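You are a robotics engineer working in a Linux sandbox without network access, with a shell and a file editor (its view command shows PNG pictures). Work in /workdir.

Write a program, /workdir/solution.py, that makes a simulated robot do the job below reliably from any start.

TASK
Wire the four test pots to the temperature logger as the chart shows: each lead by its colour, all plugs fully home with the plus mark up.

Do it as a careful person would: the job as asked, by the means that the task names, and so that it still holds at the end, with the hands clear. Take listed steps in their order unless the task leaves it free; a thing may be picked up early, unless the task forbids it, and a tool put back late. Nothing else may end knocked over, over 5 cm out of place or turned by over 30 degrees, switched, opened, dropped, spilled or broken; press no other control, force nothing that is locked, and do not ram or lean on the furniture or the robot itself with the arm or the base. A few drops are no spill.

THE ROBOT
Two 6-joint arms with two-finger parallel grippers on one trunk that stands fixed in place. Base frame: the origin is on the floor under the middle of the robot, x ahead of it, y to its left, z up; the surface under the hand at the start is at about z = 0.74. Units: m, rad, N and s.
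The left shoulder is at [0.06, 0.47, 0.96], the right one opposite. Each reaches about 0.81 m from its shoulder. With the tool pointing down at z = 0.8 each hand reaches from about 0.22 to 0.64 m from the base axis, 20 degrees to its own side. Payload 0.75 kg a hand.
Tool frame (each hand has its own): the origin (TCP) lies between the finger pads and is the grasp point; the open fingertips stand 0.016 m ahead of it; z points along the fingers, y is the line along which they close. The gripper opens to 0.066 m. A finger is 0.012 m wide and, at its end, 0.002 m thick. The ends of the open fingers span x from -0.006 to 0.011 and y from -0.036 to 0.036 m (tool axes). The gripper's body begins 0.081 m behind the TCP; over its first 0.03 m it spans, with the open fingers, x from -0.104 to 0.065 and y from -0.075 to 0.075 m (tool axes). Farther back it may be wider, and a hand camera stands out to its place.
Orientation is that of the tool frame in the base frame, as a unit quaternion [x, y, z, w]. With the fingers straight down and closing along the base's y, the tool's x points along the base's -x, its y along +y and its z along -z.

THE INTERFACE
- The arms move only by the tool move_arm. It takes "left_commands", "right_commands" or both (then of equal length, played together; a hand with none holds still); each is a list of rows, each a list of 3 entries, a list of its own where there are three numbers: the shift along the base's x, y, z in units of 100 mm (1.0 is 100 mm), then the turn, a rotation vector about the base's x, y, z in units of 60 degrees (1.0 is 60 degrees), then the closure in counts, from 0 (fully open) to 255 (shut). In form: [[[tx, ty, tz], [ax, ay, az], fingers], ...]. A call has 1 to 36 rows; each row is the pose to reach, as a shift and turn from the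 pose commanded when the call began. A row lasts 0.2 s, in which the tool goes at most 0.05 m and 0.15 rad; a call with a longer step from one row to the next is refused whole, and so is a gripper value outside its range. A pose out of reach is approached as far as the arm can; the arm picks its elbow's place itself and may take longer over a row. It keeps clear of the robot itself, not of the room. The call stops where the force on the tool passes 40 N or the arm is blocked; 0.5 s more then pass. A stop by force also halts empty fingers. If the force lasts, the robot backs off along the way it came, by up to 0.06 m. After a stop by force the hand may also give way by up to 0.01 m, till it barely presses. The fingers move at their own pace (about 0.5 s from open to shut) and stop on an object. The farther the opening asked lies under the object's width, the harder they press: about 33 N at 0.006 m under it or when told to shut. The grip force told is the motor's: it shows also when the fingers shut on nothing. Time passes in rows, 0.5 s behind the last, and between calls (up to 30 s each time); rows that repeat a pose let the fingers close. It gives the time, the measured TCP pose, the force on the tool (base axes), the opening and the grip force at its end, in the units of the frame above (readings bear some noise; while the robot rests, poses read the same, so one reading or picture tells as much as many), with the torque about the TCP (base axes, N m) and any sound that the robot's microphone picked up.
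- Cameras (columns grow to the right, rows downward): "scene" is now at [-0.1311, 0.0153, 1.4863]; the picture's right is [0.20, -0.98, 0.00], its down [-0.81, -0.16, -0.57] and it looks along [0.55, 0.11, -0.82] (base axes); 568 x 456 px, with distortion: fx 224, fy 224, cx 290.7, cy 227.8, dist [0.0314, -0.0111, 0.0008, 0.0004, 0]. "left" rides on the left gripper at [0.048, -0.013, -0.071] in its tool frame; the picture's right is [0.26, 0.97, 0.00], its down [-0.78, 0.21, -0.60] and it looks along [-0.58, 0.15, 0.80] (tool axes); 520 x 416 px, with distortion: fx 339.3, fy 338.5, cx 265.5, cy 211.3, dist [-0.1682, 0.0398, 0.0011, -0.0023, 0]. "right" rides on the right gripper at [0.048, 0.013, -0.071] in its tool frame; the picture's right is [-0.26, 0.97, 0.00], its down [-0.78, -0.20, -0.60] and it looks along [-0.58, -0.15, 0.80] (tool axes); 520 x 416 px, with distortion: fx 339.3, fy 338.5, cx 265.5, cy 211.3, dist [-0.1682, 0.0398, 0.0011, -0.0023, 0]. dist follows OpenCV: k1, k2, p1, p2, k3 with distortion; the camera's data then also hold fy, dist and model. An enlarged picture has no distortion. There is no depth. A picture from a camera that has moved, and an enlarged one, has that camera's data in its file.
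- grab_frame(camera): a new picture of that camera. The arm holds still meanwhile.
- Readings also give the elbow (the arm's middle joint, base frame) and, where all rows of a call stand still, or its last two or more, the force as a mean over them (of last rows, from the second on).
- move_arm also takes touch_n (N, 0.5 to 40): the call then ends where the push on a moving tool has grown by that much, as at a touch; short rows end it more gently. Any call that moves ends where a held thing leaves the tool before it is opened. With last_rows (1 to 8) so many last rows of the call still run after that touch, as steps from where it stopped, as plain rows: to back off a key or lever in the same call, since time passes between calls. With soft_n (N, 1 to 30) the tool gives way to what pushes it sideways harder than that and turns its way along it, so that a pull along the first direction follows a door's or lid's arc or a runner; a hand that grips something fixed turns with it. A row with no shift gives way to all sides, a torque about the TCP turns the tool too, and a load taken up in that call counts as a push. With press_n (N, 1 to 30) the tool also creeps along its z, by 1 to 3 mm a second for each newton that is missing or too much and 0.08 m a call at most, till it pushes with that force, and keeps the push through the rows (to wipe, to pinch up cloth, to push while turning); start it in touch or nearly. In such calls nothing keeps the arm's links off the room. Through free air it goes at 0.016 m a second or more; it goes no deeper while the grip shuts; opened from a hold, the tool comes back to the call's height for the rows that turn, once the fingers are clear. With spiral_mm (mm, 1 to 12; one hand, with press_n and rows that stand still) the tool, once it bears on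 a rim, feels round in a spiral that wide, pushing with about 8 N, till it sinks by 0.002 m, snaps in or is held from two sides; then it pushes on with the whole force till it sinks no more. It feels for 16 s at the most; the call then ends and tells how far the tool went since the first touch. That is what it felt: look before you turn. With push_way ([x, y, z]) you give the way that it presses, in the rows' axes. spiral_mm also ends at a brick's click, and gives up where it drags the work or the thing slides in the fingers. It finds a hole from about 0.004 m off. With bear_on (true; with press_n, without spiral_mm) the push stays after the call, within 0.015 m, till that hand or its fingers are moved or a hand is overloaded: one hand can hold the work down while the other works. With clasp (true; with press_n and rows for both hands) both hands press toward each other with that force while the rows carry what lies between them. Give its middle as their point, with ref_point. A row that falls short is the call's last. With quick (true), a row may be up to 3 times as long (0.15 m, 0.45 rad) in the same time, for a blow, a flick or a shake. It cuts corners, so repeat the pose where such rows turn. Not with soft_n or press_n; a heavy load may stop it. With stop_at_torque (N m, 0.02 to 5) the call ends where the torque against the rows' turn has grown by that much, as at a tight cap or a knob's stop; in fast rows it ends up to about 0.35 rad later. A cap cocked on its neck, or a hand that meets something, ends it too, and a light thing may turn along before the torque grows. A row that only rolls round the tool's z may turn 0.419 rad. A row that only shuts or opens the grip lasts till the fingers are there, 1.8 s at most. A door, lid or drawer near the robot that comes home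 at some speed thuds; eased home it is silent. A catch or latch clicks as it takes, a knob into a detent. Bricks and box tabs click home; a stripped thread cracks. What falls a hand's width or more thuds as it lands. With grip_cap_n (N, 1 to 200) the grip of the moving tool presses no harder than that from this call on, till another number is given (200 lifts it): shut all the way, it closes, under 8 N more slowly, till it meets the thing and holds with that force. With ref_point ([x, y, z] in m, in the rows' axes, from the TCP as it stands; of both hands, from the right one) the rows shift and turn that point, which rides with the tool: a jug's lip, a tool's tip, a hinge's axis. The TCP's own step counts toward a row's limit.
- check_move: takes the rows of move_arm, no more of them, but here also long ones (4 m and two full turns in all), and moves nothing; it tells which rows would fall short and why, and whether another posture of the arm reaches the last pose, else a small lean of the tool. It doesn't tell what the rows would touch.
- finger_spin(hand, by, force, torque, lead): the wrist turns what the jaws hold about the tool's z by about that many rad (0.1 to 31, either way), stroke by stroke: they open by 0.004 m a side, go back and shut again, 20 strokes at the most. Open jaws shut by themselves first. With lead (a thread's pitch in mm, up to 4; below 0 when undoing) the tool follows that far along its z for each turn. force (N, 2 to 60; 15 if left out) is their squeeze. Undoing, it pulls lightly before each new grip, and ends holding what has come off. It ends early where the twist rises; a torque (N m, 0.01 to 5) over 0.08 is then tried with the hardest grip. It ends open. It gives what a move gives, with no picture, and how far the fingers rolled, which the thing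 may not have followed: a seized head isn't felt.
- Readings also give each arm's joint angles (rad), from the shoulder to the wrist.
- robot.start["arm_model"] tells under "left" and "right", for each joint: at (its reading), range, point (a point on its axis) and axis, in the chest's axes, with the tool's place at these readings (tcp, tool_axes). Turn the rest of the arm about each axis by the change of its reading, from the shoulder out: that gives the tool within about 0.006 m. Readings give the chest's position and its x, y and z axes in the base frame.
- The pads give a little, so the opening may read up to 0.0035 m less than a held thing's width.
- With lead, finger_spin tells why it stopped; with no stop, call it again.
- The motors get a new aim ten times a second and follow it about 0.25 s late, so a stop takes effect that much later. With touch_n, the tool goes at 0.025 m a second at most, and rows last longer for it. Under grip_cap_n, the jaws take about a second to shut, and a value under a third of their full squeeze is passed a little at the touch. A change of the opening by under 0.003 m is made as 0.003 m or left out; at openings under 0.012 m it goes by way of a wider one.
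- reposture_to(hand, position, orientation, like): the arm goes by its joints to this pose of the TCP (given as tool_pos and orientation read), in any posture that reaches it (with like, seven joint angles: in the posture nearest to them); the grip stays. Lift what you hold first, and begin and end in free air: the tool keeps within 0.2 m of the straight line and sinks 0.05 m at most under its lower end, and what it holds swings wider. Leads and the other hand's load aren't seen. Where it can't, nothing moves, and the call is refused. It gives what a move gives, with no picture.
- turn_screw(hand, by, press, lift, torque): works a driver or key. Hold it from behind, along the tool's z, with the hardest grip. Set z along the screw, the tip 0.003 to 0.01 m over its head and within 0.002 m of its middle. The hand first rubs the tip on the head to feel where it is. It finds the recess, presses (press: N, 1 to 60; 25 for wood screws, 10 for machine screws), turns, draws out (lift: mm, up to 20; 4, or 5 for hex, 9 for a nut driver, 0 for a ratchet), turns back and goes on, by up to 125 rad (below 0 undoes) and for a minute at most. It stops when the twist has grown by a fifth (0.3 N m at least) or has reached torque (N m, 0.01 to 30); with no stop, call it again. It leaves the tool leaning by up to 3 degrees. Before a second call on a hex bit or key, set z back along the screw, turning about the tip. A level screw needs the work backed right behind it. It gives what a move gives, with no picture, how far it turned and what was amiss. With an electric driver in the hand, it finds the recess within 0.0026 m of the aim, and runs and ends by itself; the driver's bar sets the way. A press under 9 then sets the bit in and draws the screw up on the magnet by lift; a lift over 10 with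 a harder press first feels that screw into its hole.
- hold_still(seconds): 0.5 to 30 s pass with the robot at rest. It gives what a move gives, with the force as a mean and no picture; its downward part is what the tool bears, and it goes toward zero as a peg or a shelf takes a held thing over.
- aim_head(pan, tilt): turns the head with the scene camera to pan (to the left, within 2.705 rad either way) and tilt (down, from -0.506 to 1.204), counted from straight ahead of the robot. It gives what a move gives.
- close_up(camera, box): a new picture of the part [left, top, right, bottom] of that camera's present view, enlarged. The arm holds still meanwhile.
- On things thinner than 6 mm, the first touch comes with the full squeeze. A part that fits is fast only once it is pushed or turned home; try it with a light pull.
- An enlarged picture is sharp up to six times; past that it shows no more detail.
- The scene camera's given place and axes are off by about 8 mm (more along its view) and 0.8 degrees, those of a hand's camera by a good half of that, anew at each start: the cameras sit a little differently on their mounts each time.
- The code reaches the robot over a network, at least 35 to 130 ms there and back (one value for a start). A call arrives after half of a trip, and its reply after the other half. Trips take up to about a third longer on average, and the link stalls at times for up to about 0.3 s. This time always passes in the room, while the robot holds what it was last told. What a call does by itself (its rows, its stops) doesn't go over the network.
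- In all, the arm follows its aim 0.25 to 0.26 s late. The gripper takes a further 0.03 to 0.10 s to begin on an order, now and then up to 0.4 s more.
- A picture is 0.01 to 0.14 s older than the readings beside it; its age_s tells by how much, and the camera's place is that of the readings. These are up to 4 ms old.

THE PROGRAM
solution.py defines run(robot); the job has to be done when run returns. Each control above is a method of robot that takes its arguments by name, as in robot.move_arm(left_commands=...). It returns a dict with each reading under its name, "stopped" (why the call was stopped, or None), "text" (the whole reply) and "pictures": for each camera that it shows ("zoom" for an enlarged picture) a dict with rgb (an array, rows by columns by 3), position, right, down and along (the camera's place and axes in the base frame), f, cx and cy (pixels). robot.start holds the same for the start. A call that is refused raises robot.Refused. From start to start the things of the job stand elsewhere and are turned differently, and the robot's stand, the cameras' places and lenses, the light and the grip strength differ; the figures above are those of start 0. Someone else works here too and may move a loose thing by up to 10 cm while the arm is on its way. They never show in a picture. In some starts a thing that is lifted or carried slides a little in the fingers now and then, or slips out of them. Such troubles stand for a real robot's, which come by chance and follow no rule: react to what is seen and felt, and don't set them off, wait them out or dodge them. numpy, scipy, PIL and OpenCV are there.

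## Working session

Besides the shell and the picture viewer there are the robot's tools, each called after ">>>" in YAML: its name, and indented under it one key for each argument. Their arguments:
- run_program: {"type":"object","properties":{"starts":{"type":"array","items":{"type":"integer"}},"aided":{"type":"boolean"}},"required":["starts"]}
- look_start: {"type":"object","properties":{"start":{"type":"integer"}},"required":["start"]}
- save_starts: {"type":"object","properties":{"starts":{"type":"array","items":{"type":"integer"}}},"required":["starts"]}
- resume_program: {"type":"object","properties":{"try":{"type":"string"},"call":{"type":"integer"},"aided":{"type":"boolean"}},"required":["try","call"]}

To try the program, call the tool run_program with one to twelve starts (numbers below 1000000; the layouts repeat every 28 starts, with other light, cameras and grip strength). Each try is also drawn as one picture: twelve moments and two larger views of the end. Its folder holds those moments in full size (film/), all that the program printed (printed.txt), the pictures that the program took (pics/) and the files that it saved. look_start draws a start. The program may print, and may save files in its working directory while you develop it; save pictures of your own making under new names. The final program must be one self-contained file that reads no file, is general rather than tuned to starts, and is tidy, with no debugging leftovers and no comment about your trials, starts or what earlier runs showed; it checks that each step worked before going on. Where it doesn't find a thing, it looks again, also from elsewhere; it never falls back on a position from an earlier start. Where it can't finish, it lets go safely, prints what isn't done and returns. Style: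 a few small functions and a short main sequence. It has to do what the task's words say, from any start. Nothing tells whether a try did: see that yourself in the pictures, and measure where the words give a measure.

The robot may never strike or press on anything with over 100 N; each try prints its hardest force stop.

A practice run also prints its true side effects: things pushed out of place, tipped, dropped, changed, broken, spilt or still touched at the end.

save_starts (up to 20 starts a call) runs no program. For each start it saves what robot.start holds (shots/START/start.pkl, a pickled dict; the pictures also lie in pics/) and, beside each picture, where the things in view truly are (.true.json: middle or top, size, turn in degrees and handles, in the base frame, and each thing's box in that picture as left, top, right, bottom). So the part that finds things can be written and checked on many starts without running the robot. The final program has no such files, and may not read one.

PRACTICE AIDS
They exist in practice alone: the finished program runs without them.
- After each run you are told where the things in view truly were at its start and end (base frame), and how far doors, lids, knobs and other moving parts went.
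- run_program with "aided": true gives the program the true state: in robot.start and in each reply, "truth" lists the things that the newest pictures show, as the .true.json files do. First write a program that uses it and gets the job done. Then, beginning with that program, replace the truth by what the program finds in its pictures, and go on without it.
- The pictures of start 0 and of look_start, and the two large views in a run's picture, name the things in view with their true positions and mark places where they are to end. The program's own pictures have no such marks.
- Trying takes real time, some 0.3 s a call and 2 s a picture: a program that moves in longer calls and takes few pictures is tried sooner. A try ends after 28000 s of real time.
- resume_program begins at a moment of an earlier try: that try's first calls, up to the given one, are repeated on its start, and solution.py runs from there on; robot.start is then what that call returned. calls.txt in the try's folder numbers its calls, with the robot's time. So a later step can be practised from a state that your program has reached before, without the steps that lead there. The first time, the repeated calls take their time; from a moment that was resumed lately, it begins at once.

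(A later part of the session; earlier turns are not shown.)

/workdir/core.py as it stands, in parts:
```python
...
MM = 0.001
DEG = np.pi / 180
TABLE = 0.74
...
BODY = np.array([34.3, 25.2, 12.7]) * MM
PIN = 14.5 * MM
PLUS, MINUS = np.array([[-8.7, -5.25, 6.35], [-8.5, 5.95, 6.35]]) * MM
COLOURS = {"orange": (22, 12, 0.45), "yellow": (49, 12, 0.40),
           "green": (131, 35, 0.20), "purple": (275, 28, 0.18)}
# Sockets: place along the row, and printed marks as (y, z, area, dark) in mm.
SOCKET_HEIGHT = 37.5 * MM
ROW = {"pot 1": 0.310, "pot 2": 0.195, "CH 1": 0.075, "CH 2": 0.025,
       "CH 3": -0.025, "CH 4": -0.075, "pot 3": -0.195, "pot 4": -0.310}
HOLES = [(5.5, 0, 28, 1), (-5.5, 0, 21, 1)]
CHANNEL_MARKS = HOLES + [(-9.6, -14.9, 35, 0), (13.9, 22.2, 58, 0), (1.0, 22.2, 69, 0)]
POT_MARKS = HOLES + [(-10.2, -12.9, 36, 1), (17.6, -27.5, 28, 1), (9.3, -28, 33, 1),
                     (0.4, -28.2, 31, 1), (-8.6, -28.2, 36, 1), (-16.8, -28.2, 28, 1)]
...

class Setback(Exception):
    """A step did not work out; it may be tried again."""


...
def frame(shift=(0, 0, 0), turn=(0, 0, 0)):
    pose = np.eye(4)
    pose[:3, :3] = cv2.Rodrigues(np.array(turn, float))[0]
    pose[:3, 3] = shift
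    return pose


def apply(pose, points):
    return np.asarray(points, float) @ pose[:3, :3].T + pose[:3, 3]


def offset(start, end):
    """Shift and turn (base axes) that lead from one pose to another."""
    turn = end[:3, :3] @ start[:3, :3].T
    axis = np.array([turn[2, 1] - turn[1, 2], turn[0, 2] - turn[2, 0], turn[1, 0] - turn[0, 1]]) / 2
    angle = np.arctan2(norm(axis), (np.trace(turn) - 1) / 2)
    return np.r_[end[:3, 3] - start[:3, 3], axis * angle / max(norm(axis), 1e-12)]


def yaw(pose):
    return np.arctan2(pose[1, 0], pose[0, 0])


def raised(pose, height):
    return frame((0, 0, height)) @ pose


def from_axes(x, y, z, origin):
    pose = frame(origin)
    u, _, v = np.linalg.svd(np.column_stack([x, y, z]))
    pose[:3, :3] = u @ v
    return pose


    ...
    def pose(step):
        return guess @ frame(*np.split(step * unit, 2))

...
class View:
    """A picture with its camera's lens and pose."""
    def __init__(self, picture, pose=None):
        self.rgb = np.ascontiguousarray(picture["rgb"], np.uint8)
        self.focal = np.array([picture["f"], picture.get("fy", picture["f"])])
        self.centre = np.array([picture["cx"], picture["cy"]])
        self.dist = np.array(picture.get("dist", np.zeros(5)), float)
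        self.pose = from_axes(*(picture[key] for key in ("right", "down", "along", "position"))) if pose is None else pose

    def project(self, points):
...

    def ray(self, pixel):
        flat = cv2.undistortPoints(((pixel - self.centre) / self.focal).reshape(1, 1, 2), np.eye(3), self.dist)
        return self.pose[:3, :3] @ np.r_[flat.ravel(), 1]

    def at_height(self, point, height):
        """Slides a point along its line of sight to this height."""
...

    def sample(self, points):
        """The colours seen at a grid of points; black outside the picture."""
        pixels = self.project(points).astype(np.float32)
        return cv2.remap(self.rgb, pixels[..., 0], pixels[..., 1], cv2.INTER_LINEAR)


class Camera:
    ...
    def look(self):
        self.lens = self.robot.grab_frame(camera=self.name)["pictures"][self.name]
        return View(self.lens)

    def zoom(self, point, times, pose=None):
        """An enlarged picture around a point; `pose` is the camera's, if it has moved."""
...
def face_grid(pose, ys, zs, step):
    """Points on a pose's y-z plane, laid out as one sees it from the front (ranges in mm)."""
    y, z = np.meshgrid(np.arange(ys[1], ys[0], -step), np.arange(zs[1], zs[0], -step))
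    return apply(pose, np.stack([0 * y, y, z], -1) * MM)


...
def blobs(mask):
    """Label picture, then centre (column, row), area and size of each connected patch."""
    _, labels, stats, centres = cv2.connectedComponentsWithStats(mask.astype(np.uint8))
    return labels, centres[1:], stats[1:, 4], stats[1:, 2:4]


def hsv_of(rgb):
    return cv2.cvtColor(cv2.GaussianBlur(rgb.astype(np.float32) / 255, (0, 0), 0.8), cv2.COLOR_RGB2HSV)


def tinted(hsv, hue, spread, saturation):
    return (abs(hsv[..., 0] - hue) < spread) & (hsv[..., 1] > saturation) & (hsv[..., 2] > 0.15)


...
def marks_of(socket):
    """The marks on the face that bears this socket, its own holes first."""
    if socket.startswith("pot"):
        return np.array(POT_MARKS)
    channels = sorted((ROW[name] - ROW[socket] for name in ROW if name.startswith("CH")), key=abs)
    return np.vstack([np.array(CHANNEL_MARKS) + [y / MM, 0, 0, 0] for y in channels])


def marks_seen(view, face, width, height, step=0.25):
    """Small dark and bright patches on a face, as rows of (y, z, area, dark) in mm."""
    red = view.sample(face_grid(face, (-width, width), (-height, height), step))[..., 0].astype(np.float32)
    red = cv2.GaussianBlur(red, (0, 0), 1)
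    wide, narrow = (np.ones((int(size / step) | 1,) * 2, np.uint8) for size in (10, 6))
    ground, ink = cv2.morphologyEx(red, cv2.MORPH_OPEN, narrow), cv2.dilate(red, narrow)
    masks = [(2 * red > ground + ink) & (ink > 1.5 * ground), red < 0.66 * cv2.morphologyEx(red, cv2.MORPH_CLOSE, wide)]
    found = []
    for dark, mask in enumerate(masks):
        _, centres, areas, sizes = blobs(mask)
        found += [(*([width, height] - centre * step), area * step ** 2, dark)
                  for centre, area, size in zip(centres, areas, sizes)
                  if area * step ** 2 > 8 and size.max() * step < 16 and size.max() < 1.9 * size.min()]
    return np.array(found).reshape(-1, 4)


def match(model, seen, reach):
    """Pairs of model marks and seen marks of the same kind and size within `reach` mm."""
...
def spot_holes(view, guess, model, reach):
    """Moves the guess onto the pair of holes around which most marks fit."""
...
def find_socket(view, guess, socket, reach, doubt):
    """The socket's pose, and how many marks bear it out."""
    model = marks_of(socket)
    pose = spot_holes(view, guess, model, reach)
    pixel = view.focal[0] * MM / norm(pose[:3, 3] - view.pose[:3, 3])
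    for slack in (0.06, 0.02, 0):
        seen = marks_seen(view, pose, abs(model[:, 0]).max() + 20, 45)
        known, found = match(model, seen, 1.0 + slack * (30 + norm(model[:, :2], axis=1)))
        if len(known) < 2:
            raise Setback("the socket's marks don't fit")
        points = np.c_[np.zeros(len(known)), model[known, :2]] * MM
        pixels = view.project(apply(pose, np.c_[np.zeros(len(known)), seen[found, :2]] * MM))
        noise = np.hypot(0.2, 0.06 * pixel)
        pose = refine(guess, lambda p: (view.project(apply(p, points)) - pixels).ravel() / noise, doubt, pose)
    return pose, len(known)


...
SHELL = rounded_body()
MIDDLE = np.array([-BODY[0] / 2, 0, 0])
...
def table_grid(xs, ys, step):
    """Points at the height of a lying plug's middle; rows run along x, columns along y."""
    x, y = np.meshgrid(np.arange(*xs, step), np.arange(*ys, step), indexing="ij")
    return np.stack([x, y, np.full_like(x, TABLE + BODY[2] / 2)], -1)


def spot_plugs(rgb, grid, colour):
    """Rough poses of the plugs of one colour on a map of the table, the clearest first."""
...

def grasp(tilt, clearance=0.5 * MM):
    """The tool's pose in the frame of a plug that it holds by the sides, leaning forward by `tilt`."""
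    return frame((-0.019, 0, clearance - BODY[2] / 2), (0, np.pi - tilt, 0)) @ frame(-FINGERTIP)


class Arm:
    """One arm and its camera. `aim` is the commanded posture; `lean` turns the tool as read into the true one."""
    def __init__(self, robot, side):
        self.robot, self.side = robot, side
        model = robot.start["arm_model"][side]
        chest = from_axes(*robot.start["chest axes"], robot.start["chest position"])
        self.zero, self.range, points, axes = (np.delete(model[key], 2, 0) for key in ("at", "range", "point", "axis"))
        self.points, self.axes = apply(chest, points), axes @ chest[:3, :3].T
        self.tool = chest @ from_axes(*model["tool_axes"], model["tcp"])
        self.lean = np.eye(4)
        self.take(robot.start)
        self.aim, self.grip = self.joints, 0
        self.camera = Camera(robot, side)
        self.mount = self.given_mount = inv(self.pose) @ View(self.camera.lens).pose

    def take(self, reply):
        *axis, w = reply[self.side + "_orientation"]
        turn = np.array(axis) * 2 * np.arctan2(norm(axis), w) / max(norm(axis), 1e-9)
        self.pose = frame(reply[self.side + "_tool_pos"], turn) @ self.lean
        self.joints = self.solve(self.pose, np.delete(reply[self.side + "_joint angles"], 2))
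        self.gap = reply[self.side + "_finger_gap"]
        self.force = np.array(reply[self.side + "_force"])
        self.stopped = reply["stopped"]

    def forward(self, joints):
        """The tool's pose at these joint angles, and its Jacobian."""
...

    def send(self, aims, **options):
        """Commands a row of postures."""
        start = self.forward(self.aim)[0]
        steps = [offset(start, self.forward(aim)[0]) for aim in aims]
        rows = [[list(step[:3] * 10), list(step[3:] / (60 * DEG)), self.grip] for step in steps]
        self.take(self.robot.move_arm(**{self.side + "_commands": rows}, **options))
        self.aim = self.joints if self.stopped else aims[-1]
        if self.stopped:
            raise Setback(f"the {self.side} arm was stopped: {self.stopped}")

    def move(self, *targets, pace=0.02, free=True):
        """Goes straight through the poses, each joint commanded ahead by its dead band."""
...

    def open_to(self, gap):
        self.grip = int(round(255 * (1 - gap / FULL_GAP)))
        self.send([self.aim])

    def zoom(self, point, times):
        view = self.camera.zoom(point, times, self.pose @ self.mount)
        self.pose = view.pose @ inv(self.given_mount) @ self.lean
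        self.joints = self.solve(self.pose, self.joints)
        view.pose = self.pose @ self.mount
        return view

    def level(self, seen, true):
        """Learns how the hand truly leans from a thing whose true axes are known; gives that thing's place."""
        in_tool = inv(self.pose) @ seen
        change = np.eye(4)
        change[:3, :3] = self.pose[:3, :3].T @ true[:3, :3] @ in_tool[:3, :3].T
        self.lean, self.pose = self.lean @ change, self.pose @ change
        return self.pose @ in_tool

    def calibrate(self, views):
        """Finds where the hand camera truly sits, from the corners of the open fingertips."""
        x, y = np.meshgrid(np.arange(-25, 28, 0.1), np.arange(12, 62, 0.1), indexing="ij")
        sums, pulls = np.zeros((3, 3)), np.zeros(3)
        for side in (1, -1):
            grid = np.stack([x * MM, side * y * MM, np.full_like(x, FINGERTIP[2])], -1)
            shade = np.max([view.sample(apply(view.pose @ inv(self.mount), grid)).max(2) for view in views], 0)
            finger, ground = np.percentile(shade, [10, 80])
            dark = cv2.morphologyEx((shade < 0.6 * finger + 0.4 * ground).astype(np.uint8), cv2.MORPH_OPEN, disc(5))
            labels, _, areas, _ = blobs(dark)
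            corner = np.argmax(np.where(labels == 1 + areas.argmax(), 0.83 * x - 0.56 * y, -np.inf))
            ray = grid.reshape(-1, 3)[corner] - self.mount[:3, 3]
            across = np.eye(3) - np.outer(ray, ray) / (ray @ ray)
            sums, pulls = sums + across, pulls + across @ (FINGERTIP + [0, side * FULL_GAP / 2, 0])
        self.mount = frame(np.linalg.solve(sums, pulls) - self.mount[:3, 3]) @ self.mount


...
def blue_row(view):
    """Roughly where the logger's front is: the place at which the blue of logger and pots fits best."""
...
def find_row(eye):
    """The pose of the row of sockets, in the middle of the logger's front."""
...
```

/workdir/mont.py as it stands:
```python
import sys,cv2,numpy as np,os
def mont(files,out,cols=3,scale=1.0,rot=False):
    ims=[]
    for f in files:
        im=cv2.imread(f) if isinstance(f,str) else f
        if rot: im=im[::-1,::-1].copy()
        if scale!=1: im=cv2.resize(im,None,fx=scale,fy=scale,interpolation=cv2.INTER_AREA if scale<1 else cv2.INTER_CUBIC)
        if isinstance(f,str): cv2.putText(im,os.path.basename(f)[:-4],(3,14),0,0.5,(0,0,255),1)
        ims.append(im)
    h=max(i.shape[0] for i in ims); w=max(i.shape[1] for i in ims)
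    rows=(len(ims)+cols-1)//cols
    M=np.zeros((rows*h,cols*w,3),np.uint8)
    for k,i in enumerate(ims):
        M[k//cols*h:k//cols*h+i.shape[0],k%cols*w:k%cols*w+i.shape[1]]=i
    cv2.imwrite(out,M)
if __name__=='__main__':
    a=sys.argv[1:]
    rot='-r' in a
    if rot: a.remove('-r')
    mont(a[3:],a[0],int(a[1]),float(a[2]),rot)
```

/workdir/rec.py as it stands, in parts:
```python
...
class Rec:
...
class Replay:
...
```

View /workdir/v/a.png

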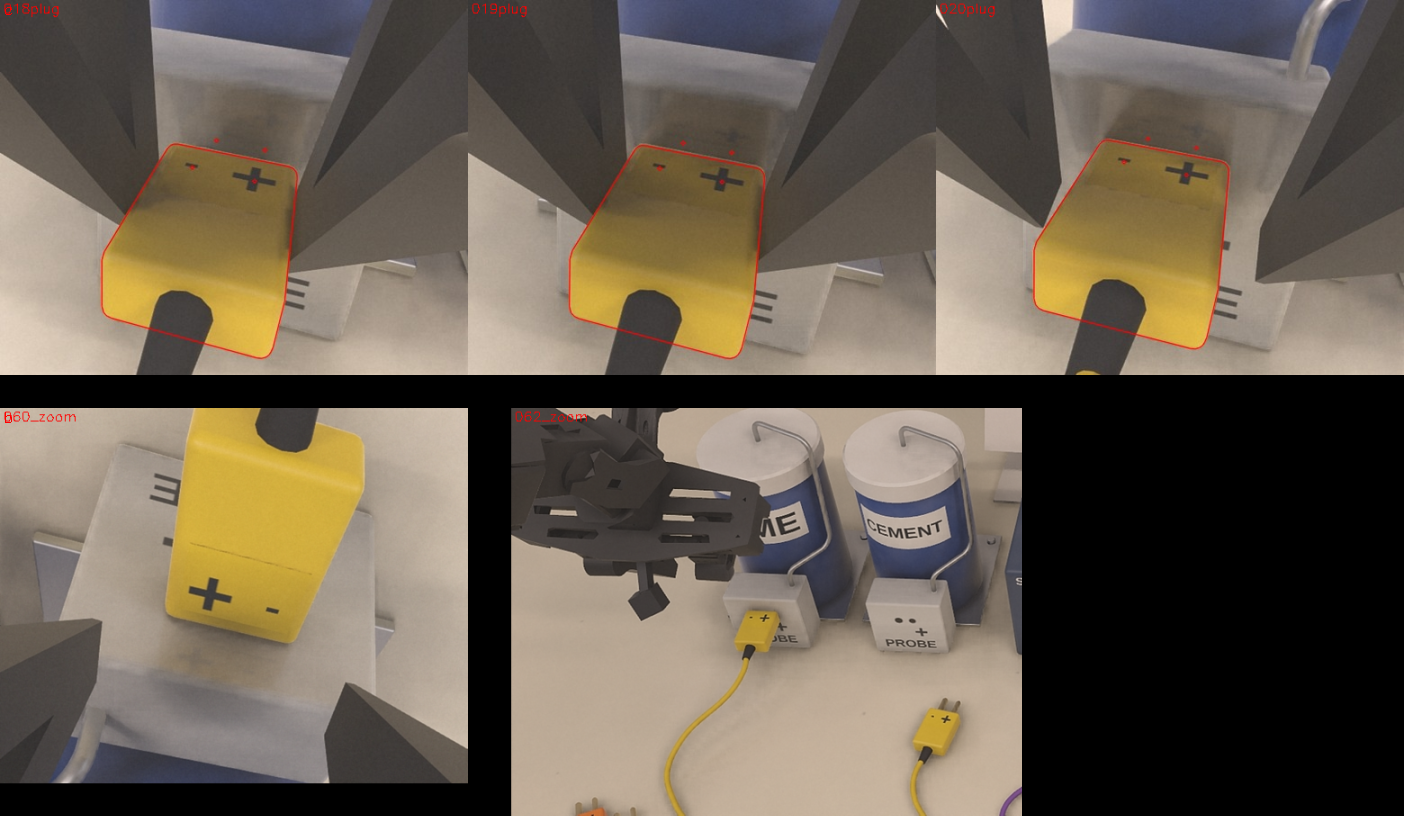

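```bash
cd /workdir; cat > t5.py <<'E'
from core import *
import rec,dbg
from mont import mont
R=rec.Replay('011_start0'); a=Arm(R,'left')
G=[e[2]['pictures']['left'] for e in R.log if e[0]=='grab_frame' and 'left' in e[2]['pictures']]
a.calibrate([View(a.camera.lens),View(G[0])])
Z=[e[2]['pictures']['zoom'] for e in R.log if e[0]=='close_up' and e[1]['camera']=='left']
def finger(gap,side):
    return np.array([(x,side*(gap/2+t),z) for z,xs,th in ((0.016,(-0.006,0.0105),0.002),(-0.045,(-0.016,0.021),0.018)) for x in xs for t in (0,th)])
ims=[]
for p,gap in ((G[0],0.066),(Z[3],0.04),(Z[6],0.025)):
    v=View(p,a.mount); im=v.rgb.copy(); im=np.clip(im*1.8,0,255).astype(np.uint8)
    for s in (1,-1):
        P=finger(gap,s)
        for i,j in ((0,1),(1,3),(3,2),(2,0),(0,4),(1,5),(2,6),(3,7)):
            pts=v.project(np.linspace(P[i],P[j],10)); cv2.polylines(im,[np.round(pts).astype(np.int32)],False,(255,0,0) if (i,j) in((0,4),(2,6)) else (0,255,0),1)
    ims.append(im[::-1,::-1,::-1])
mont(ims,'v/a.png',3,1)
E
python3 t5.py
```

```text
(no output)
```

View /workdir/v/a.png

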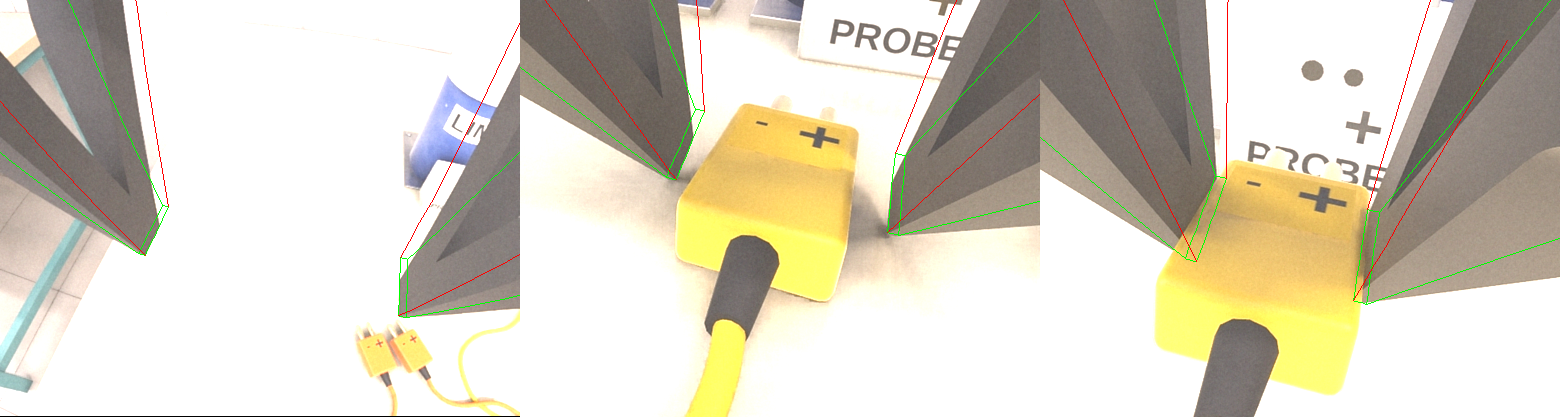

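```bash
cd /workdir; cat > t6.py <<'E'
from core import *
import core,rec
np.set_printoptions(precision=2,suppress=True,linewidth=200)
obs=[]
def collect(v,guess,name,sig,reach=40):
    try: p,c=find_socket(v,guess,name,reach,(20,5) if sig>2 else (20,1))
    except Setback: return
    model=marks_of(name); seen=marks_seen(v,p,abs(model[:,0]).max()+20,45)
    k,f=match(model,seen,2.0)
    pix=v.project(apply(p,np.c_[np.zeros(len(k)),seen[f,:2]]*MM))
    obs.append(dict(v=v,p=p,g=guess,name=name,k=k,pix=pix,sig=sig,area=seen[f,2]))
for r in ('008_start0','008_start3','008_start13'):
    R=rec.Replay(r)
    S=[View(e[2]['pictures']['zoom']) for e in R.log if e[0]=='close_up' and e[1]['camera']=='scene']
    W=[View(e[2]['pictures']['scene']) for e in R.log if e[0]=='grab_frame' and e[1]['camera']=='scene'][0]
    row=blue_row(W)
    collect(S[0],row@frame((0,0.025,0)),'CH 2',1)
    for n,t in (('pot 1',1),('pot 2',1),('pot 3',3),('pot 4',3)): collect(S[t],row@frame((0,ROW[n],0)),n,1)
    H=[View(e[2]['pictures']['zoom']) for e in R.log if e[0]=='close_up' and e[1]['camera']!='scene']
    for v,n in zip(H,['pot 1','pot 2','CH 1','CH 2','pot 4','pot 3','CH 4','CH 3']): collect(v,row@frame((0,ROW[n],0)),n,4)
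print([(o['name'],len(o['k'])) for o in obs])
for kind,table in (('pot',POT_MARKS),('CH',CHANNEL_MARKS)):
    O=[o for o in obs if o['name'].startswith(kind)]; T=np.array(table); n=len(T)
    def pts(x,o):
        m=np.c_[np.zeros(n),T[:,:2]]; m[2:,1:]+=x[:2*(n-2)].reshape(-1,2); m[2:,0]=x[2*(n-2)]; m[0,1]+=x[2*n-3]; m[1,1]-=x[2*n-3]
        if kind=='CH':
            ch=sorted((ROW[c]-ROW[o['name']] for c in ROW if c.startswith('CH')),key=abs); m=np.vstack([m+[0,y/MM,0] for y in ch])
        return m*MM
    def res(x):
        out=[[x[2*n-3]*(100 if kind=='pot' else 0.01)]]
        for i,o in enumerate(O):
            s=x[2*n-2+6*i:][:6]; p=o['p']@frame(s[:3]*MM,s[3:]*DEG)
            out+=[(o['v'].project(apply(p,pts(x,o)[o['k']]))-o['pix']).ravel()/0.2,offset(o['g'],p)[3:]/DEG/(0.8 if o['sig']<2 else 3)]
        return np.concatenate(out)
    s=least_squares(res,np.zeros(2*n-2+6*len(O)),loss='soft_l1')
    cov=np.linalg.inv(s.jac.T@s.jac)
    print(kind,'rms',s.fun.std()); print(pts(s.x,O[0])[:n]*1000); print(np.sqrt(np.diag(cov))[:2*n-2])
    for hand in (0,1):
        print('areas',[round(np.median([a for o in O if (o['sig']>2)==hand for k,a in zip(o['k'],o['area']) if k%n==j]),1) for j in range(n)])
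    for i,o in enumerate(O):
        if o['sig']>2:
            x=s.x[2*n-2+6*i:][:6]; print(o['name'],offset(o['g'],o['p']@frame(x[:3]*MM,x[3:]*DEG))*[1e3,1e3,1e3,57,57,57])
E
python3 t6.py
```

```text
[('CH 2', 20), ('pot 1', 8), ('pot 2', 8), ('pot 3', 8), ('pot 4', 8), ('pot 1', 8), ('pot 2', 8), ('CH 1', 9), ('CH 2', 14), ('pot 4', 8), ('pot 3', 8), ('CH 4', 9), ('CH 3', 14), ('CH 2', 20), ('pot 1', 8), ('pot 2', 8), ('pot 3', 8), ('pot 4', 8), ('pot 1', 8), ('pot 2', 8), ('CH 1', 10), ('CH 2', 15), ('pot 4', 8), ('pot 3', 8), ('CH 4', 5), ('CH 3', 10), ('CH 2', 20), ('pot 1', 8), ('pot 2', 7), ('pot 3', 7), ('pot 4', 8), ('pot 1', 8), ('pot 2', 8), ('CH 1', 8), ('CH 2', 13), ('pot 4', 8), ('pot 3', 8), ('CH 4', 7), ('CH 3', 11)]
pot rms 0.4768048243766075
[[  0.     5.5    0.  ]
 [  0.    -5.5    0.  ]
 [  0.46 -10.56 -13.67]
 [  0.46  17.97 -27.6 ]
 [  0.46   9.55 -27.99]
 [  0.46   0.33 -28.3 ]
 [  0.46  -8.31 -28.33]
 [  0.46 -16.04 -28.29]]
[0.06 0.15 0.13 0.25 0.11 0.25 0.1  0.25 0.11 0.25 0.12 0.26 0.16 0.01]
areas [np.float64(29.2), np.float64(21.2), np.float64(36.3), np.float64(29.2), np.float64(35.2), np.float64(34.8), np.float64(38.0), np.float64(28.8)]
areas [np.float64(27.4), np.float64(19.9), np.float64(32.7), np.float64(25.2), np.float64(30.1), np.float64(28.8), np.float64(33.2), np.float64(26.0)]
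pot 1 [-10.86  -8.22   5.66  -0.92  -0.08   0.41]
pot 2 [-10.69  -8.24   5.25  -0.91   0.01   0.63]
pot 4 [-1.38 -9.17  2.56 -4.09  0.42  3.06]
pot 3 [-1.33 -9.31  2.37 -4.11  0.48  3.07]
pot 1 [-7.5  11.29  3.75  0.54  0.6  -0.33]
pot 2 [-7.95 10.88  3.69  0.58  0.72 -0.26]
pot 4 [-4.29 17.54  9.47  0.4  -2.25  0.16]
pot 3 [-4.67 17.8   9.92  0.53 -2.31 -0.16]
pot 1 [-20.67  -0.11  -2.91   0.68   0.52  -1.27]
pot 2 [-19.19   0.77  -2.76   0.93   0.52  -1.05]
pot 4 [-22.28   3.06   3.47  -0.1   -1.18  -0.22]
pot 3 [-22.49   3.05   3.6   -0.03  -1.46  -0.49]
CH rms 1.6048643912309304
[[  0.     5.5    0.  ]
 [  0.    -5.5    0.  ]
 [  0.43  -9.53 -15.16]
 [  0.43  14.01  21.68]
 [  0.43   1.06  21.71]]
[0.02 0.04 0.02 0.02 0.02 0.02 0.05 0.01]
areas [np.float64(28.7), np.float64(21.0), np.float64(33.7), np.float64(56.8), np.float64(67.1)]
areas [np.float64(28.0), np.float64(20.6), np.float64(34.4), np.float64(57.8), np.float64(69.5)]
CH 1 [-10.44  -7.55   3.17  -0.7    0.59   0.31]
CH 2 [-10.73  -7.71   3.13  -0.6    0.24   0.46]
CH 4 [ -1.22 -10.24   2.04  -4.74   0.48   2.18]
CH 3 [ -1.81 -10.66   1.09  -4.49   0.6    2.92]
CH 1 [-7.93 12.13  1.64  0.99  0.67 -0.19]
CH 2 [-8.4  11.56  1.19  1.    1.16 -0.26]
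CH 4 [-6.76 18.86 10.08  0.72 -2.28 -0.22]
CH 3 [-6.45 17.76 10.33  0.96 -2.43 -0.38]
CH 1 [-16.88   1.86  -3.88   1.41   0.47  -0.98]
CH 2 [-16.66   1.5   -4.02   1.53   0.98  -0.81]
CH 4 [-22.37   3.95   3.6    0.16  -0.13  -0.98]
CH 3 [-22.79   2.67   3.85   0.32  -1.47  -1.08]
```

```bash
cd /workdir; python3 - <<'E'
s=open('core.py').read()
s=s.replace("SOCKET_HEIGHT = 37.5 * MM","SOCKET_HEIGHT = 40 * MM")
a=s.index('CHANNEL_MARKS ='); b=s.index('class Setback')
s=s[:a]+'''CHANNEL_MARKS = HOLES + [(-9.55, -14.9, 34, 0), (14.0, 21.75, 57, 0), (1.05, 21.8, 68, 0)]
POT_MARKS = HOLES + [(-10.55, -13.45, 34, 1), (17.95, -27.3, 27, 1), (9.55, -27.7, 32, 1),
                     (0.35, -28.0, 31, 1), (-8.3, -28.05, 35, 1), (-16.05, -28.0, 27, 1)]

# Hand (tool frame): the fingertip's lowest corner, one finger's wedge, the edges of the body.
FINGERTIP = np.array([0.0105, 0, 0.016])
FINGER = np.array([(x, y, 0.016) for x in (-0.006, 0.011) for y in (0, 0.003)]
                  + [(x, y, -0.02) for x in (-0.012, 0.017) for y in (0, 0.015)])
HAND = np.array(list(itertools.product((-0.104, -0.05, 0, 0.065), (-0.075, 0, 0.075), (-0.081, -0.111))))
FULL_GAP, NARROW_GAP = 0.066, 0.035
TILTS = np.arange(25, 46, 5) * DEG

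# Arm: lengths of upper arm, forearm and hand; per joint half the dead band of its friction (rad) and its stiffness.
UPPER_ARM, FOREARM, WRIST = 0.306, 0.300, 0.200
PLAY = np.array([3, 18, 9, 3.5, 3.5, 3.5]) * 1e-3
STIFFNESS = np.array([120, 280, 340, 60, 180, 60])


'''+s[b:]
s=s.replace('''        self.pose = from_axes(*(picture''','''        self.clear = np.ones(self.rgb.shape[:2], np.uint8)
        self.pose = from_axes(*(picture''')
s=s.replace('''    def sample(self, points):
        """The colours seen at a grid of points; black outside the picture."""
        pixels = self.project(points).astype(np.float32)
        return cv2.remap(self.rgb, pixels[..., 0], pixels[..., 1], cv2.INTER_LINEAR)
''','''    def sample(self, points, picture=None):
        """What the picture shows at a grid of points; zero outside it."""
        pixels = self.project(points).astype(np.float32)
        return cv2.remap(self.rgb if picture is None else picture, pixels[..., 0], pixels[..., 1], cv2.INTER_LINEAR)

    def cover(self, corners):
        """Notes that a convex thing in the foreground hides a part of the picture."""
        cv2.fillConvexPoly(self.clear, cv2.convexHull(np.round(self.project(corners)).astype(np.int32)), 0)
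''')
s=s.replace('''    def ray(self, pixel):
        flat = cv2.undistortPoints(((pixel - self.centre) / self.focal).reshape(1, 1, 2), np.eye(3), self.dist)
        return self.pose[:3, :3] @ np.r_[flat.ravel(), 1]

''','')
s=s.replace('''    red = view.sample(face_grid(face, (-width, width), (-height, height), step))[..., 0].astype(np.float32)
    red = cv2.GaussianBlur(red, (0, 0), 1)
''','''    grid = face_grid(face, (-width, width), (-height, height), step)
    red = cv2.GaussianBlur(view.sample(grid)[..., 0].astype(np.float32), (0, 0), 1)
    hidden = view.sample(grid, view.clear) == 0
''')
s=s.replace('''        _, centres, areas, sizes = blobs(mask)
        found +=''','''        _, centres, areas, sizes = blobs(mask | hidden)
        found +=''')
s=s.replace('''    pose = spot_holes(view, guess, model, reach)
''','''    pose = spot_holes(view, guess, model, reach) if reach else guess
''')
s=s.replace('''frame((-0.019, 0, clearance - BODY[2] / 2), (0, np.pi - tilt, 0))''','''frame((-0.0205, 0, MM - BODY[2] / 2), (0, np.pi - tilt, 0))''').replace("def grasp(tilt, clearance=0.5 * MM):","def grasp(tilt):")
s=s.replace('''        self.stopped = reply["stopped"]
''','''        self.stopped, self.heard = reply["stopped"], reply.get("heard") or ""
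''')
s=s.replace('''    def send(self, aims, **options):''','''    def strain(self, pose):
        """How awkward a pose is: a stretched elbow and a straight wrist both spoil fine moves."""
        wrist = apply(pose, (0, 0, -WRIST)) - self.points[1]
        reach = norm(wrist)
        if reach > 0.597:
            return np.inf
        along = (reach ** 2 + UPPER_ARM ** 2 - FOREARM ** 2) / (2 * reach)
        up = np.cross(wrist, np.cross((0, 0, 1), wrist))
        elbow = wrist * along / reach + up / norm(up) * np.sqrt(UPPER_ARM ** 2 - along ** 2)
        bend = norm(np.cross((wrist - elbow) / FOREARM, pose[:3, 2]))
        return (max(reach - 0.54, 0) / 0.02) ** 2 + (max(0.3 - bend, 0) / 0.1) ** 2

    def send(self, aims, **options):''')
s=s.replace('''    def open_to(self, gap):''','''    def push(self, force, point):
        """Bears on a point with a further force."""
        wrench = np.r_[force, np.cross(point - self.pose[:3, 3], force)]
        self.send([self.aim + self.forward(self.joints)[1].T @ wrench / STIFFNESS * share for share in (0.5, 1, 1, 1)])

    def open_to(self, gap):''')
s=s.replace('''        view.pose = self.pose @ self.mount
        return view
''','''        view.pose = self.pose @ self.mount
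        for side in (1, -1):
            view.cover(apply(self.pose, (FINGER + [0, self.gap / 2, 0]) * [1, side, 1]))
        return view
''')
s=s.replace('''        self.aim, self.grip = self.joints, 0
''','''        self.aim, self.grip, self.shift = self.joints, 0, np.eye(4)
''')
s=s.replace('''    def calibrate(self, views):
        """Finds where the hand camera truly sits, from the corners of the open fingertips."""
''','''    def park(self):
        """Goes out of the head camera's way, high beside the bench."""
        self.move(frame((0.30, 0.54 * np.sign(self.points[1, 1]), 1.0), (0, np.pi, 0)), pace=0.03)

    def calibrate(self):
        """Finds where the hand camera truly sits, from the corners of the open fingertips."""
        views = [View(self.camera.lens), self.camera.look()]
''')
s+='''

class Bench:
    """The sockets, and the plugs as the head camera last showed them."""

    def __init__(self, robot):
        robot.aim_head(pan=0.05, tilt=0.75)
        self.eye = Camera(robot, "scene")
        self.row = find_row(self.eye)
        self.sockets = {name: self.row @ frame((0, y, 0)) for name, y in ROW.items()}
        self.grid = table_grid((0.18, self.row[0, 3] - 0.006), (-0.55, 0.65), 2 * MM)

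    def survey(self):
        self.tiles = [self.eye.zoom((self.row[0, 3] - 0.13, y, TABLE), 4.5) for y in (0.38, 0.05, -0.28)]
        self.map = np.max([tile.sample(self.grid) for tile in self.tiles], 0)

    def tile(self, pose):
        return min(self.tiles, key=lambda view: norm(view.project(pose[:3, 3]) / view.rgb.shape[1::-1] - 0.5))

    def loose(self, colour):
        """The plugs of this colour that lie on the table, from left to right."""
        return sorted(spot_plugs(self.map, self.grid, colour)[:2], key=lambda plug: -plug[1, 3])

    def holds(self, name, colour):
        """Whether a plug of this colour sits in the socket."""
        x, y = np.meshgrid(np.arange(-28, -4), np.arange(-9, 10))
        top = apply(self.sockets[name], np.stack([x * MM, y * MM, np.full(x.shape, BODY[2] / 2)], -1))
        return tinted(hsv_of(self.tile(self.sockets[name]).sample(top)), *COLOURS[colour]).mean() > 0.6

    def clashes(self, tool):
        """Whether the hand's body would meet logger, pots or the robot's own platform."""
        points = apply(tool, HAND)
        x, y, z = apply(inv(self.row), points).T
        row = (abs(y) < 0.38) & ((x > -0.005) & (z < 0.07) | (x > 0.025) & (abs(y) > 0.13) & (z < 0.118))
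        return (row | (points[:, 0] < 0.175) & (points[:, 2] < TABLE + 0.105)).any()

    def clutter(self, plug, colour):
        """The share of the table under a plug and the fingers beside it that other leads cover."""
        x, y, _ = apply(inv(plug), self.grid).T
        patch = hsv_of(self.map).transpose(1, 0, 2)[(abs(x + 0.02) < 0.045) & (abs(y) < 0.03)]
        return sum(tinted(patch, *COLOURS[other]).mean() * (0.5 if other == colour else 1) for other in COLOURS)


# ---------------------------------------------------------------- handling

def get_bearings(arm, bench):
    """Looks at the whole logger with the hand camera, to relate this arm to the head camera."""
    side = np.sign(arm.points[1, 1])
    arm.move(bench.row @ frame((-0.11, 0.045 * side, 0.09), (0, np.pi - 45 * DEG, 0)), pace=0.03)
    socket = bench.sockets["CH 2"]
    seen, count = find_socket(arm.zoom(socket[:3, 3], 1), socket, "CH 2", 55, (20, 4))
    if count < 16:
        raise Setback(f"the {arm.side} hand camera doesn't show the logger")
    arm.shift = arm.level(seen, socket) @ inv(socket)


def sight_plug(arm, guess, colour):
    """The pose of a plug that lies under the hand."""
    x, y, _ = middle = apply(guess, MIDDLE)
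    view = arm.zoom(middle, 1.4)
    grid = table_grid((x - 0.06, x + 0.06), (y - 0.06, y + 0.06), 1.5 * MM) + [0, 0, middle[2] - TABLE - BODY[2] / 2]
    near = [plug for plug in spot_plugs(view.sample(grid), grid, colour)
            if norm(apply(plug, MIDDLE) - middle) < 0.02 and plug[:3, 0] @ guess[:3, 0] > 0.9]
    if not near:
        raise Setback(f"the {colour} plug is not where it was")
    seen, plus = fit_plug(view, near[0], colour, (8, 8, 5, 2, 2, 6))
    return arm.level(seen, frame(turn=(0, 0, yaw(seen))))


def sight_held(arm, held, colour):
    """The held plug's pose in the tool frame, and the picture that shows it."""
    view = arm.zoom(apply(arm.pose @ held, (0.004, 0, 0.004)), 1.6)
    plug, plus = fit_plug(view, arm.pose @ held, colour, (3, 1, 2, 1, 5, 1))
    view.cover(apply(plug, np.vstack([SHELL, [(PIN, y, 2.5 * MM) for y in (-0.008, 0.008)]])))
    return inv(arm.pose) @ plug, view


def pick(arm, plug, colour, tilt):
    """Takes a lying plug by its sides; gives its pose in the tool frame."""
    hold = grasp(tilt)
    arm.move(raised(plug, 0.055) @ hold, pace=0.03)
    for height in (0.03, 0.015):
        plug = sight_plug(arm, plug, colour)
        arm.move(raised(plug, height) @ hold)
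    arm.open_to(NARROW_GAP)
    plug = sight_plug(arm, plug, colour)
    arm.move(raised(plug, 0.008) @ hold, plug @ hold, free=False)
    arm.open_to(0)
    if abs(arm.gap - BODY[1] + MM) > 1.5 * MM:
        raise Setback(f"the fingers did not close on the {colour} plug's sides")
    return sight_held(arm, inv(arm.pose) @ plug, colour)[0]


def carry(arm, held, goal, row):
    """Brings the held plug to a pose, low over the table and behind the plugs that are already in."""
    start = arm.pose @ held
    start = row @ frame((min(0, -0.075 - (inv(row) @ start)[0, 3]), 0, 0)) @ inv(row) @ start
    lift, over = (raised(pose, row[2, 3] + 0.012 - pose[2, 3]) for pose in (start, goal))
    arm.move(*(pose @ inv(held) for pose in (raised(start, 0.018), lift, over, goal)))


def line_up(arm, held, colour, name, socket):
    """Steers the pins into the holes, looking again at each step."""
    for stand, reach, doubt in ((0.06, 20, (8, 2.5)), (0.04, 0, (2, 0.3)), (0.028, 0, (1.5, 0.1)), (0.02, 0, (1, 0.1)), (0.016, 0, (1, 0.1))):
        held, view = sight_held(arm, held, colour)
        try:
            socket = arm.level(find_socket(view, socket, name, reach, doubt)[0], socket)
        except Setback:
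            if reach:
                raise
        arm.move(socket @ frame((-stand, 0, 0)) @ inv(held), pace=0.005)
    arm.move(socket @ frame((-0.008, 0, 0)) @ inv(held), pace=0.002, free=False)
    return held, socket


def press_home(arm, held, socket):
    """Pushes straight on, easing any sideways force, until the plug snaps in."""
    way = socket[:3, 0]
    for _ in range(30):
        force = -arm.force
        arm.push(0.6 * (way * min(force @ way + 7, 35) - force), (arm.pose @ held)[:3, 3])
        if "snap" in arm.heard:
            return
    raise Setback("the plug did not snap home")


def let_go(arm):
    """Takes all load off the hand, opens it and draws it up and back."""
    arm.send([arm.joints] * 2)
    arm.open_to(0.04)
    arm.move(frame((-0.005, 0, 0.025)) @ arm.pose, frame((-0.04, 0, 0.07)) @ arm.pose)
    arm.open_to(FULL_GAP)


def plug_in(arm, bench, plug, colour, tilt, name):
    socket = arm.shift @ bench.sockets[name]
    held = pick(arm, arm.shift @ plug, colour, tilt)
    carry(arm, held, socket @ frame((-0.095, 0, 0.004)), arm.shift @ bench.row)
    held, socket = line_up(arm, held, colour, name, socket)
    press_home(arm, held, socket)
    let_go(arm)


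def best_way(arms, bench, plug, goal):
    """The least strain with which a plug can be taken to a goal, and the arm and tilt for it."""
    ways = [(sum(arm.strain(arm.shift @ pose @ grasp(tilt)) for pose in (plug, goal)) + (tilt / DEG / 10 - 2.5) ** 2, arm, tilt)
            for tilt in TILTS if not any(bench.clashes(pose @ grasp(tilt)) for pose in (plug, goal)) for arm in arms]
    return min(ways, key=lambda way: way[0], default=(np.inf, None, None))
'''
open('core.py','w').write(s)
E
cat > dbg.py <<'E'
"""development only: overlays and printing"""
import core, cv2, numpy as np, os, sys
from core import *
np.set_printoptions(precision=1,suppress=True,linewidth=200)
def show(T): v=offset(np.eye(4),T); return f'{v[:3]*1000} {v[3:]/DEG}'
OUT='ov'; count=[0]; LOG=[None]; ROBOT=[None]
def log(*a):
    if LOG[0] is None: LOG[0]=open('log.txt','w')
    print(f'#{ROBOT[0].n}',*a,file=LOG[0],flush=True)
def save(im,tag):
    os.makedirs(OUT,exist_ok=True); count[0]+=1
    cv2.imwrite(f'{OUT}/{ROBOT[0].n:03d}{tag}.jpg',im[::-1,::-1,::-1] if im.shape[1]<=520 else im[...,::-1],[1,90])
def P(p): return tuple(int(round(v*16)) for v in p)
def draw_plug(im,view,pose,col=(255,0,0)):
    pts=view.project(apply(pose,SHELL)); h=cv2.convexHull(np.round(pts*16).astype(np.int32))
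    cv2.polylines(im,[h],True,col,1,cv2.LINE_AA,4)
    for m in (PLUS,MINUS,(PIN,0.0055,0),(PIN,-0.0055,0)): cv2.circle(im,P(view.project(apply(pose,m))),32,col,1,cv2.LINE_AA,4)
state={}
def wrap(obj,name,after=None,before=None):
    if not hasattr(obj,name): return
    f=getattr(obj,name)
    def g(*a,**k):
        if before: before(*a,**k)
        try: r=f(*a,**k)
        except Setback as e:
            log(name,'FAILED',e); raise
        if after: after(r,*a,**k)
        return r
    setattr(obj,name,g)
def hook(robot):
    ROBOT[0]=robot; LOG[0]=None
    if state.get('hooked'): return
    state['hooked']=True
    f0,s0=core.fit_plug,core.find_socket
    def fit_plug(view,guess,colour,*a,**k):
        im=view.rgb.copy(); hand=im.shape[1]<=520
        try: r=f0(view,guess,colour,*a,**k)
        except Setback:
            draw_plug(im,view,guess,(0,0,255)); save(im,'plugfail'); raise
        if hand: draw_plug(im,view,r[0]); save(im,'plug'); state['plug']=(view,r[0])
        if not r[1]: log('  no plus')
        return r
    def find_socket(view,guess,socket,*a,**k):
        im=view.rgb.copy(); im[view.clear==0,2]//=2
        def draw(p,col):
            for m in core.marks_of(socket): cv2.circle(im,P(view.project(apply(p,(0,m[0]*MM,m[1]*MM)))),32,col,1,cv2.LINE_AA,4)
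        mine=state.get('plug',(None,))[0] is view
        try: r=s0(view,guess,socket,*a,**k)
        except Setback:
            if mine: log('   sock none','at',show(inv(guess)@state['plug'][1]))
            draw(guess,(0,0,255)); save(im,'sockfail'); raise
        if im.shape[1]<=520: log('   sock',r[1],show(inv(guess)@r[0]),*(['at',show(inv(r[0])@state['plug'][1])] if mine else []))
        draw(r[0],(255,0,0)); save(im,'sock'); return r
    core.fit_plug=fit_plug; core.find_socket=find_socket
    wrap(core,'get_bearings',lambda r,arm,*a: log('bearings',arm.side,show(arm.shift),'lean',show(arm.lean)[11:],'mount',(arm.mount-arm.given_mount)[:3,3]*1000))
    wrap(core,'sight_plug',lambda r,arm,guess,*a: log('   plug',show(inv(guess)@r),'lean',show(arm.lean)[11:],'q',arm.joints[2:5].round(2).tolist()))
    def b(arm,plug,colour,tilt,*a): state['hold']=grasp(tilt); log('pick',arm.side,colour,round(tilt/DEG),plug[:2,3]*1000,round(yaw(plug)/DEG))
    wrap(core,'pick',lambda r,arm,*a: log('  held',show(state['hold']@r),'gap',arm.gap),b)
    def b(arm,held,colour,name,*a): log(' line_up',name,'q',arm.joints[2:5].round(2).tolist())
    def a_(r,arm,*a): state['hs']=r; log('  entered',show(inv(r[1])@arm.pose@r[0]),arm.force,'held',show(state['hold']@r[0]),'q',arm.joints[2:5].round(2).tolist())
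    wrap(core,'line_up',a_,b)
    def a_(r,arm,*a):
        h,s=state['hs'][:2]; log('   push',show(inv(s)@arm.pose@h),arm.force,arm.heard)
    wrap(core.Arm,'push',a_)
    wrap(core.Arm,'send')
    wrap(core,'press_home'); wrap(core,'sight_held')
E
cat > solution.py <<'E'
import sys; sys.path.insert(0,'/workdir')
import core, dbg
from rec import Rec
def run(robot):
    robot=Rec(robot); dbg.hook(robot); main(robot)
def main(robot):
    arms=[core.Arm(robot,s) for s in ('left','right')]
    for a in arms: a.park(); a.calibrate()
    bench=core.Bench(robot)
    for a in arms: core.get_bearings(a,bench); a.park()
    for colour,name,k in (('yellow','pot 1',0),('purple','pot 4',-1),('yellow','CH 3',0),('purple','CH 2',0)):
        bench.survey()
        plug=bench.loose(colour)[k]
        cost,arm,tilt=core.best_way(arms,bench,plug,bench.sockets[name])
        dbg.log(colour,name,cost)
        if cost>99: continue
        try: core.plug_in(arm,bench,plug,colour,tilt,name)
        except core.Setback as e:
            print(e); core.let_go(arm)
        arm.park()
    bench.survey()
E
```

```text
(no output)
```

>>> run_program:
  starts: [4]

```text
start 4: the program crashed; ended at 161 s after 117 calls; force stops 0; side effects: none; picture: runs/012_start4/film.png
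truly, at the start (base frame, m): yellow lead middle [0.353, 0.098, 0.743]; yellow plug middle [0.462, 0.12, 0.746], turned -97.0 degrees; yellow plug middle [0.454, 0.05, 0.746], turned -98.0 degrees; green lead middle [0.261, -0.271, 0.742]; green plug middle [0.362, -0.223, 0.746], turned -83.0 degrees; green plug middle [0.37, -0.293, 0.746], turned -83.0 degrees; orange lead middle [0.248, 0.368, 0.742]; orange plug middle [0.359, 0.37, 0.746], turned -107.0 degrees; orange plug middle [0.339, 0.303, 0.746], turned -107.0 degrees; purple lead middle [0.328, -0.051, 0.743]; purple plug middle [0.439, -0.038, 0.746], turned -101.0 degrees; purple plug middle [0.426, -0.106, 0.746], turned -101.0 degrees
truly, at the end (base frame, m): yellow lead middle [0.395, 0.171, 0.749]; yellow plug middle [0.512, 0.34, 0.78], turned -89.0 degrees; yellow plug middle [0.456, -0.016, 0.759], turned -122.0 degrees; green lead middle [0.261, -0.271, 0.742]; green plug middle [0.362, -0.223, 0.746], turned -83.0 degrees; green plug middle [0.37, -0.293, 0.746], turned -83.0 degrees; orange lead middle [0.248, 0.368, 0.742]; orange plug middle [0.359, 0.37, 0.746], turned -107.0 degrees; orange plug middle [0.339, 0.303, 0.746], turned -107.0 degrees; purple lead middle [0.399, -0.117, 0.749]; purple plug middle [0.478, -0.01, 0.746], turned -87.0 degrees; purple plug middle [0.512, -0.28, 0.78], turned -91.0 degrees
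the socket's holes are not in view
Traceback (most recent call last):
  File "solution.py", line 5, in run
    robot=Rec(robot); dbg.hook(robot); main(robot)
                                       ~~~~^^^^^^^
  File "solution.py", line 13, in main
    plug=bench.loose(colour)[k]
         ~~~~~~~~~~~~~~~~~~~^^^
IndexError: list index out of range
```

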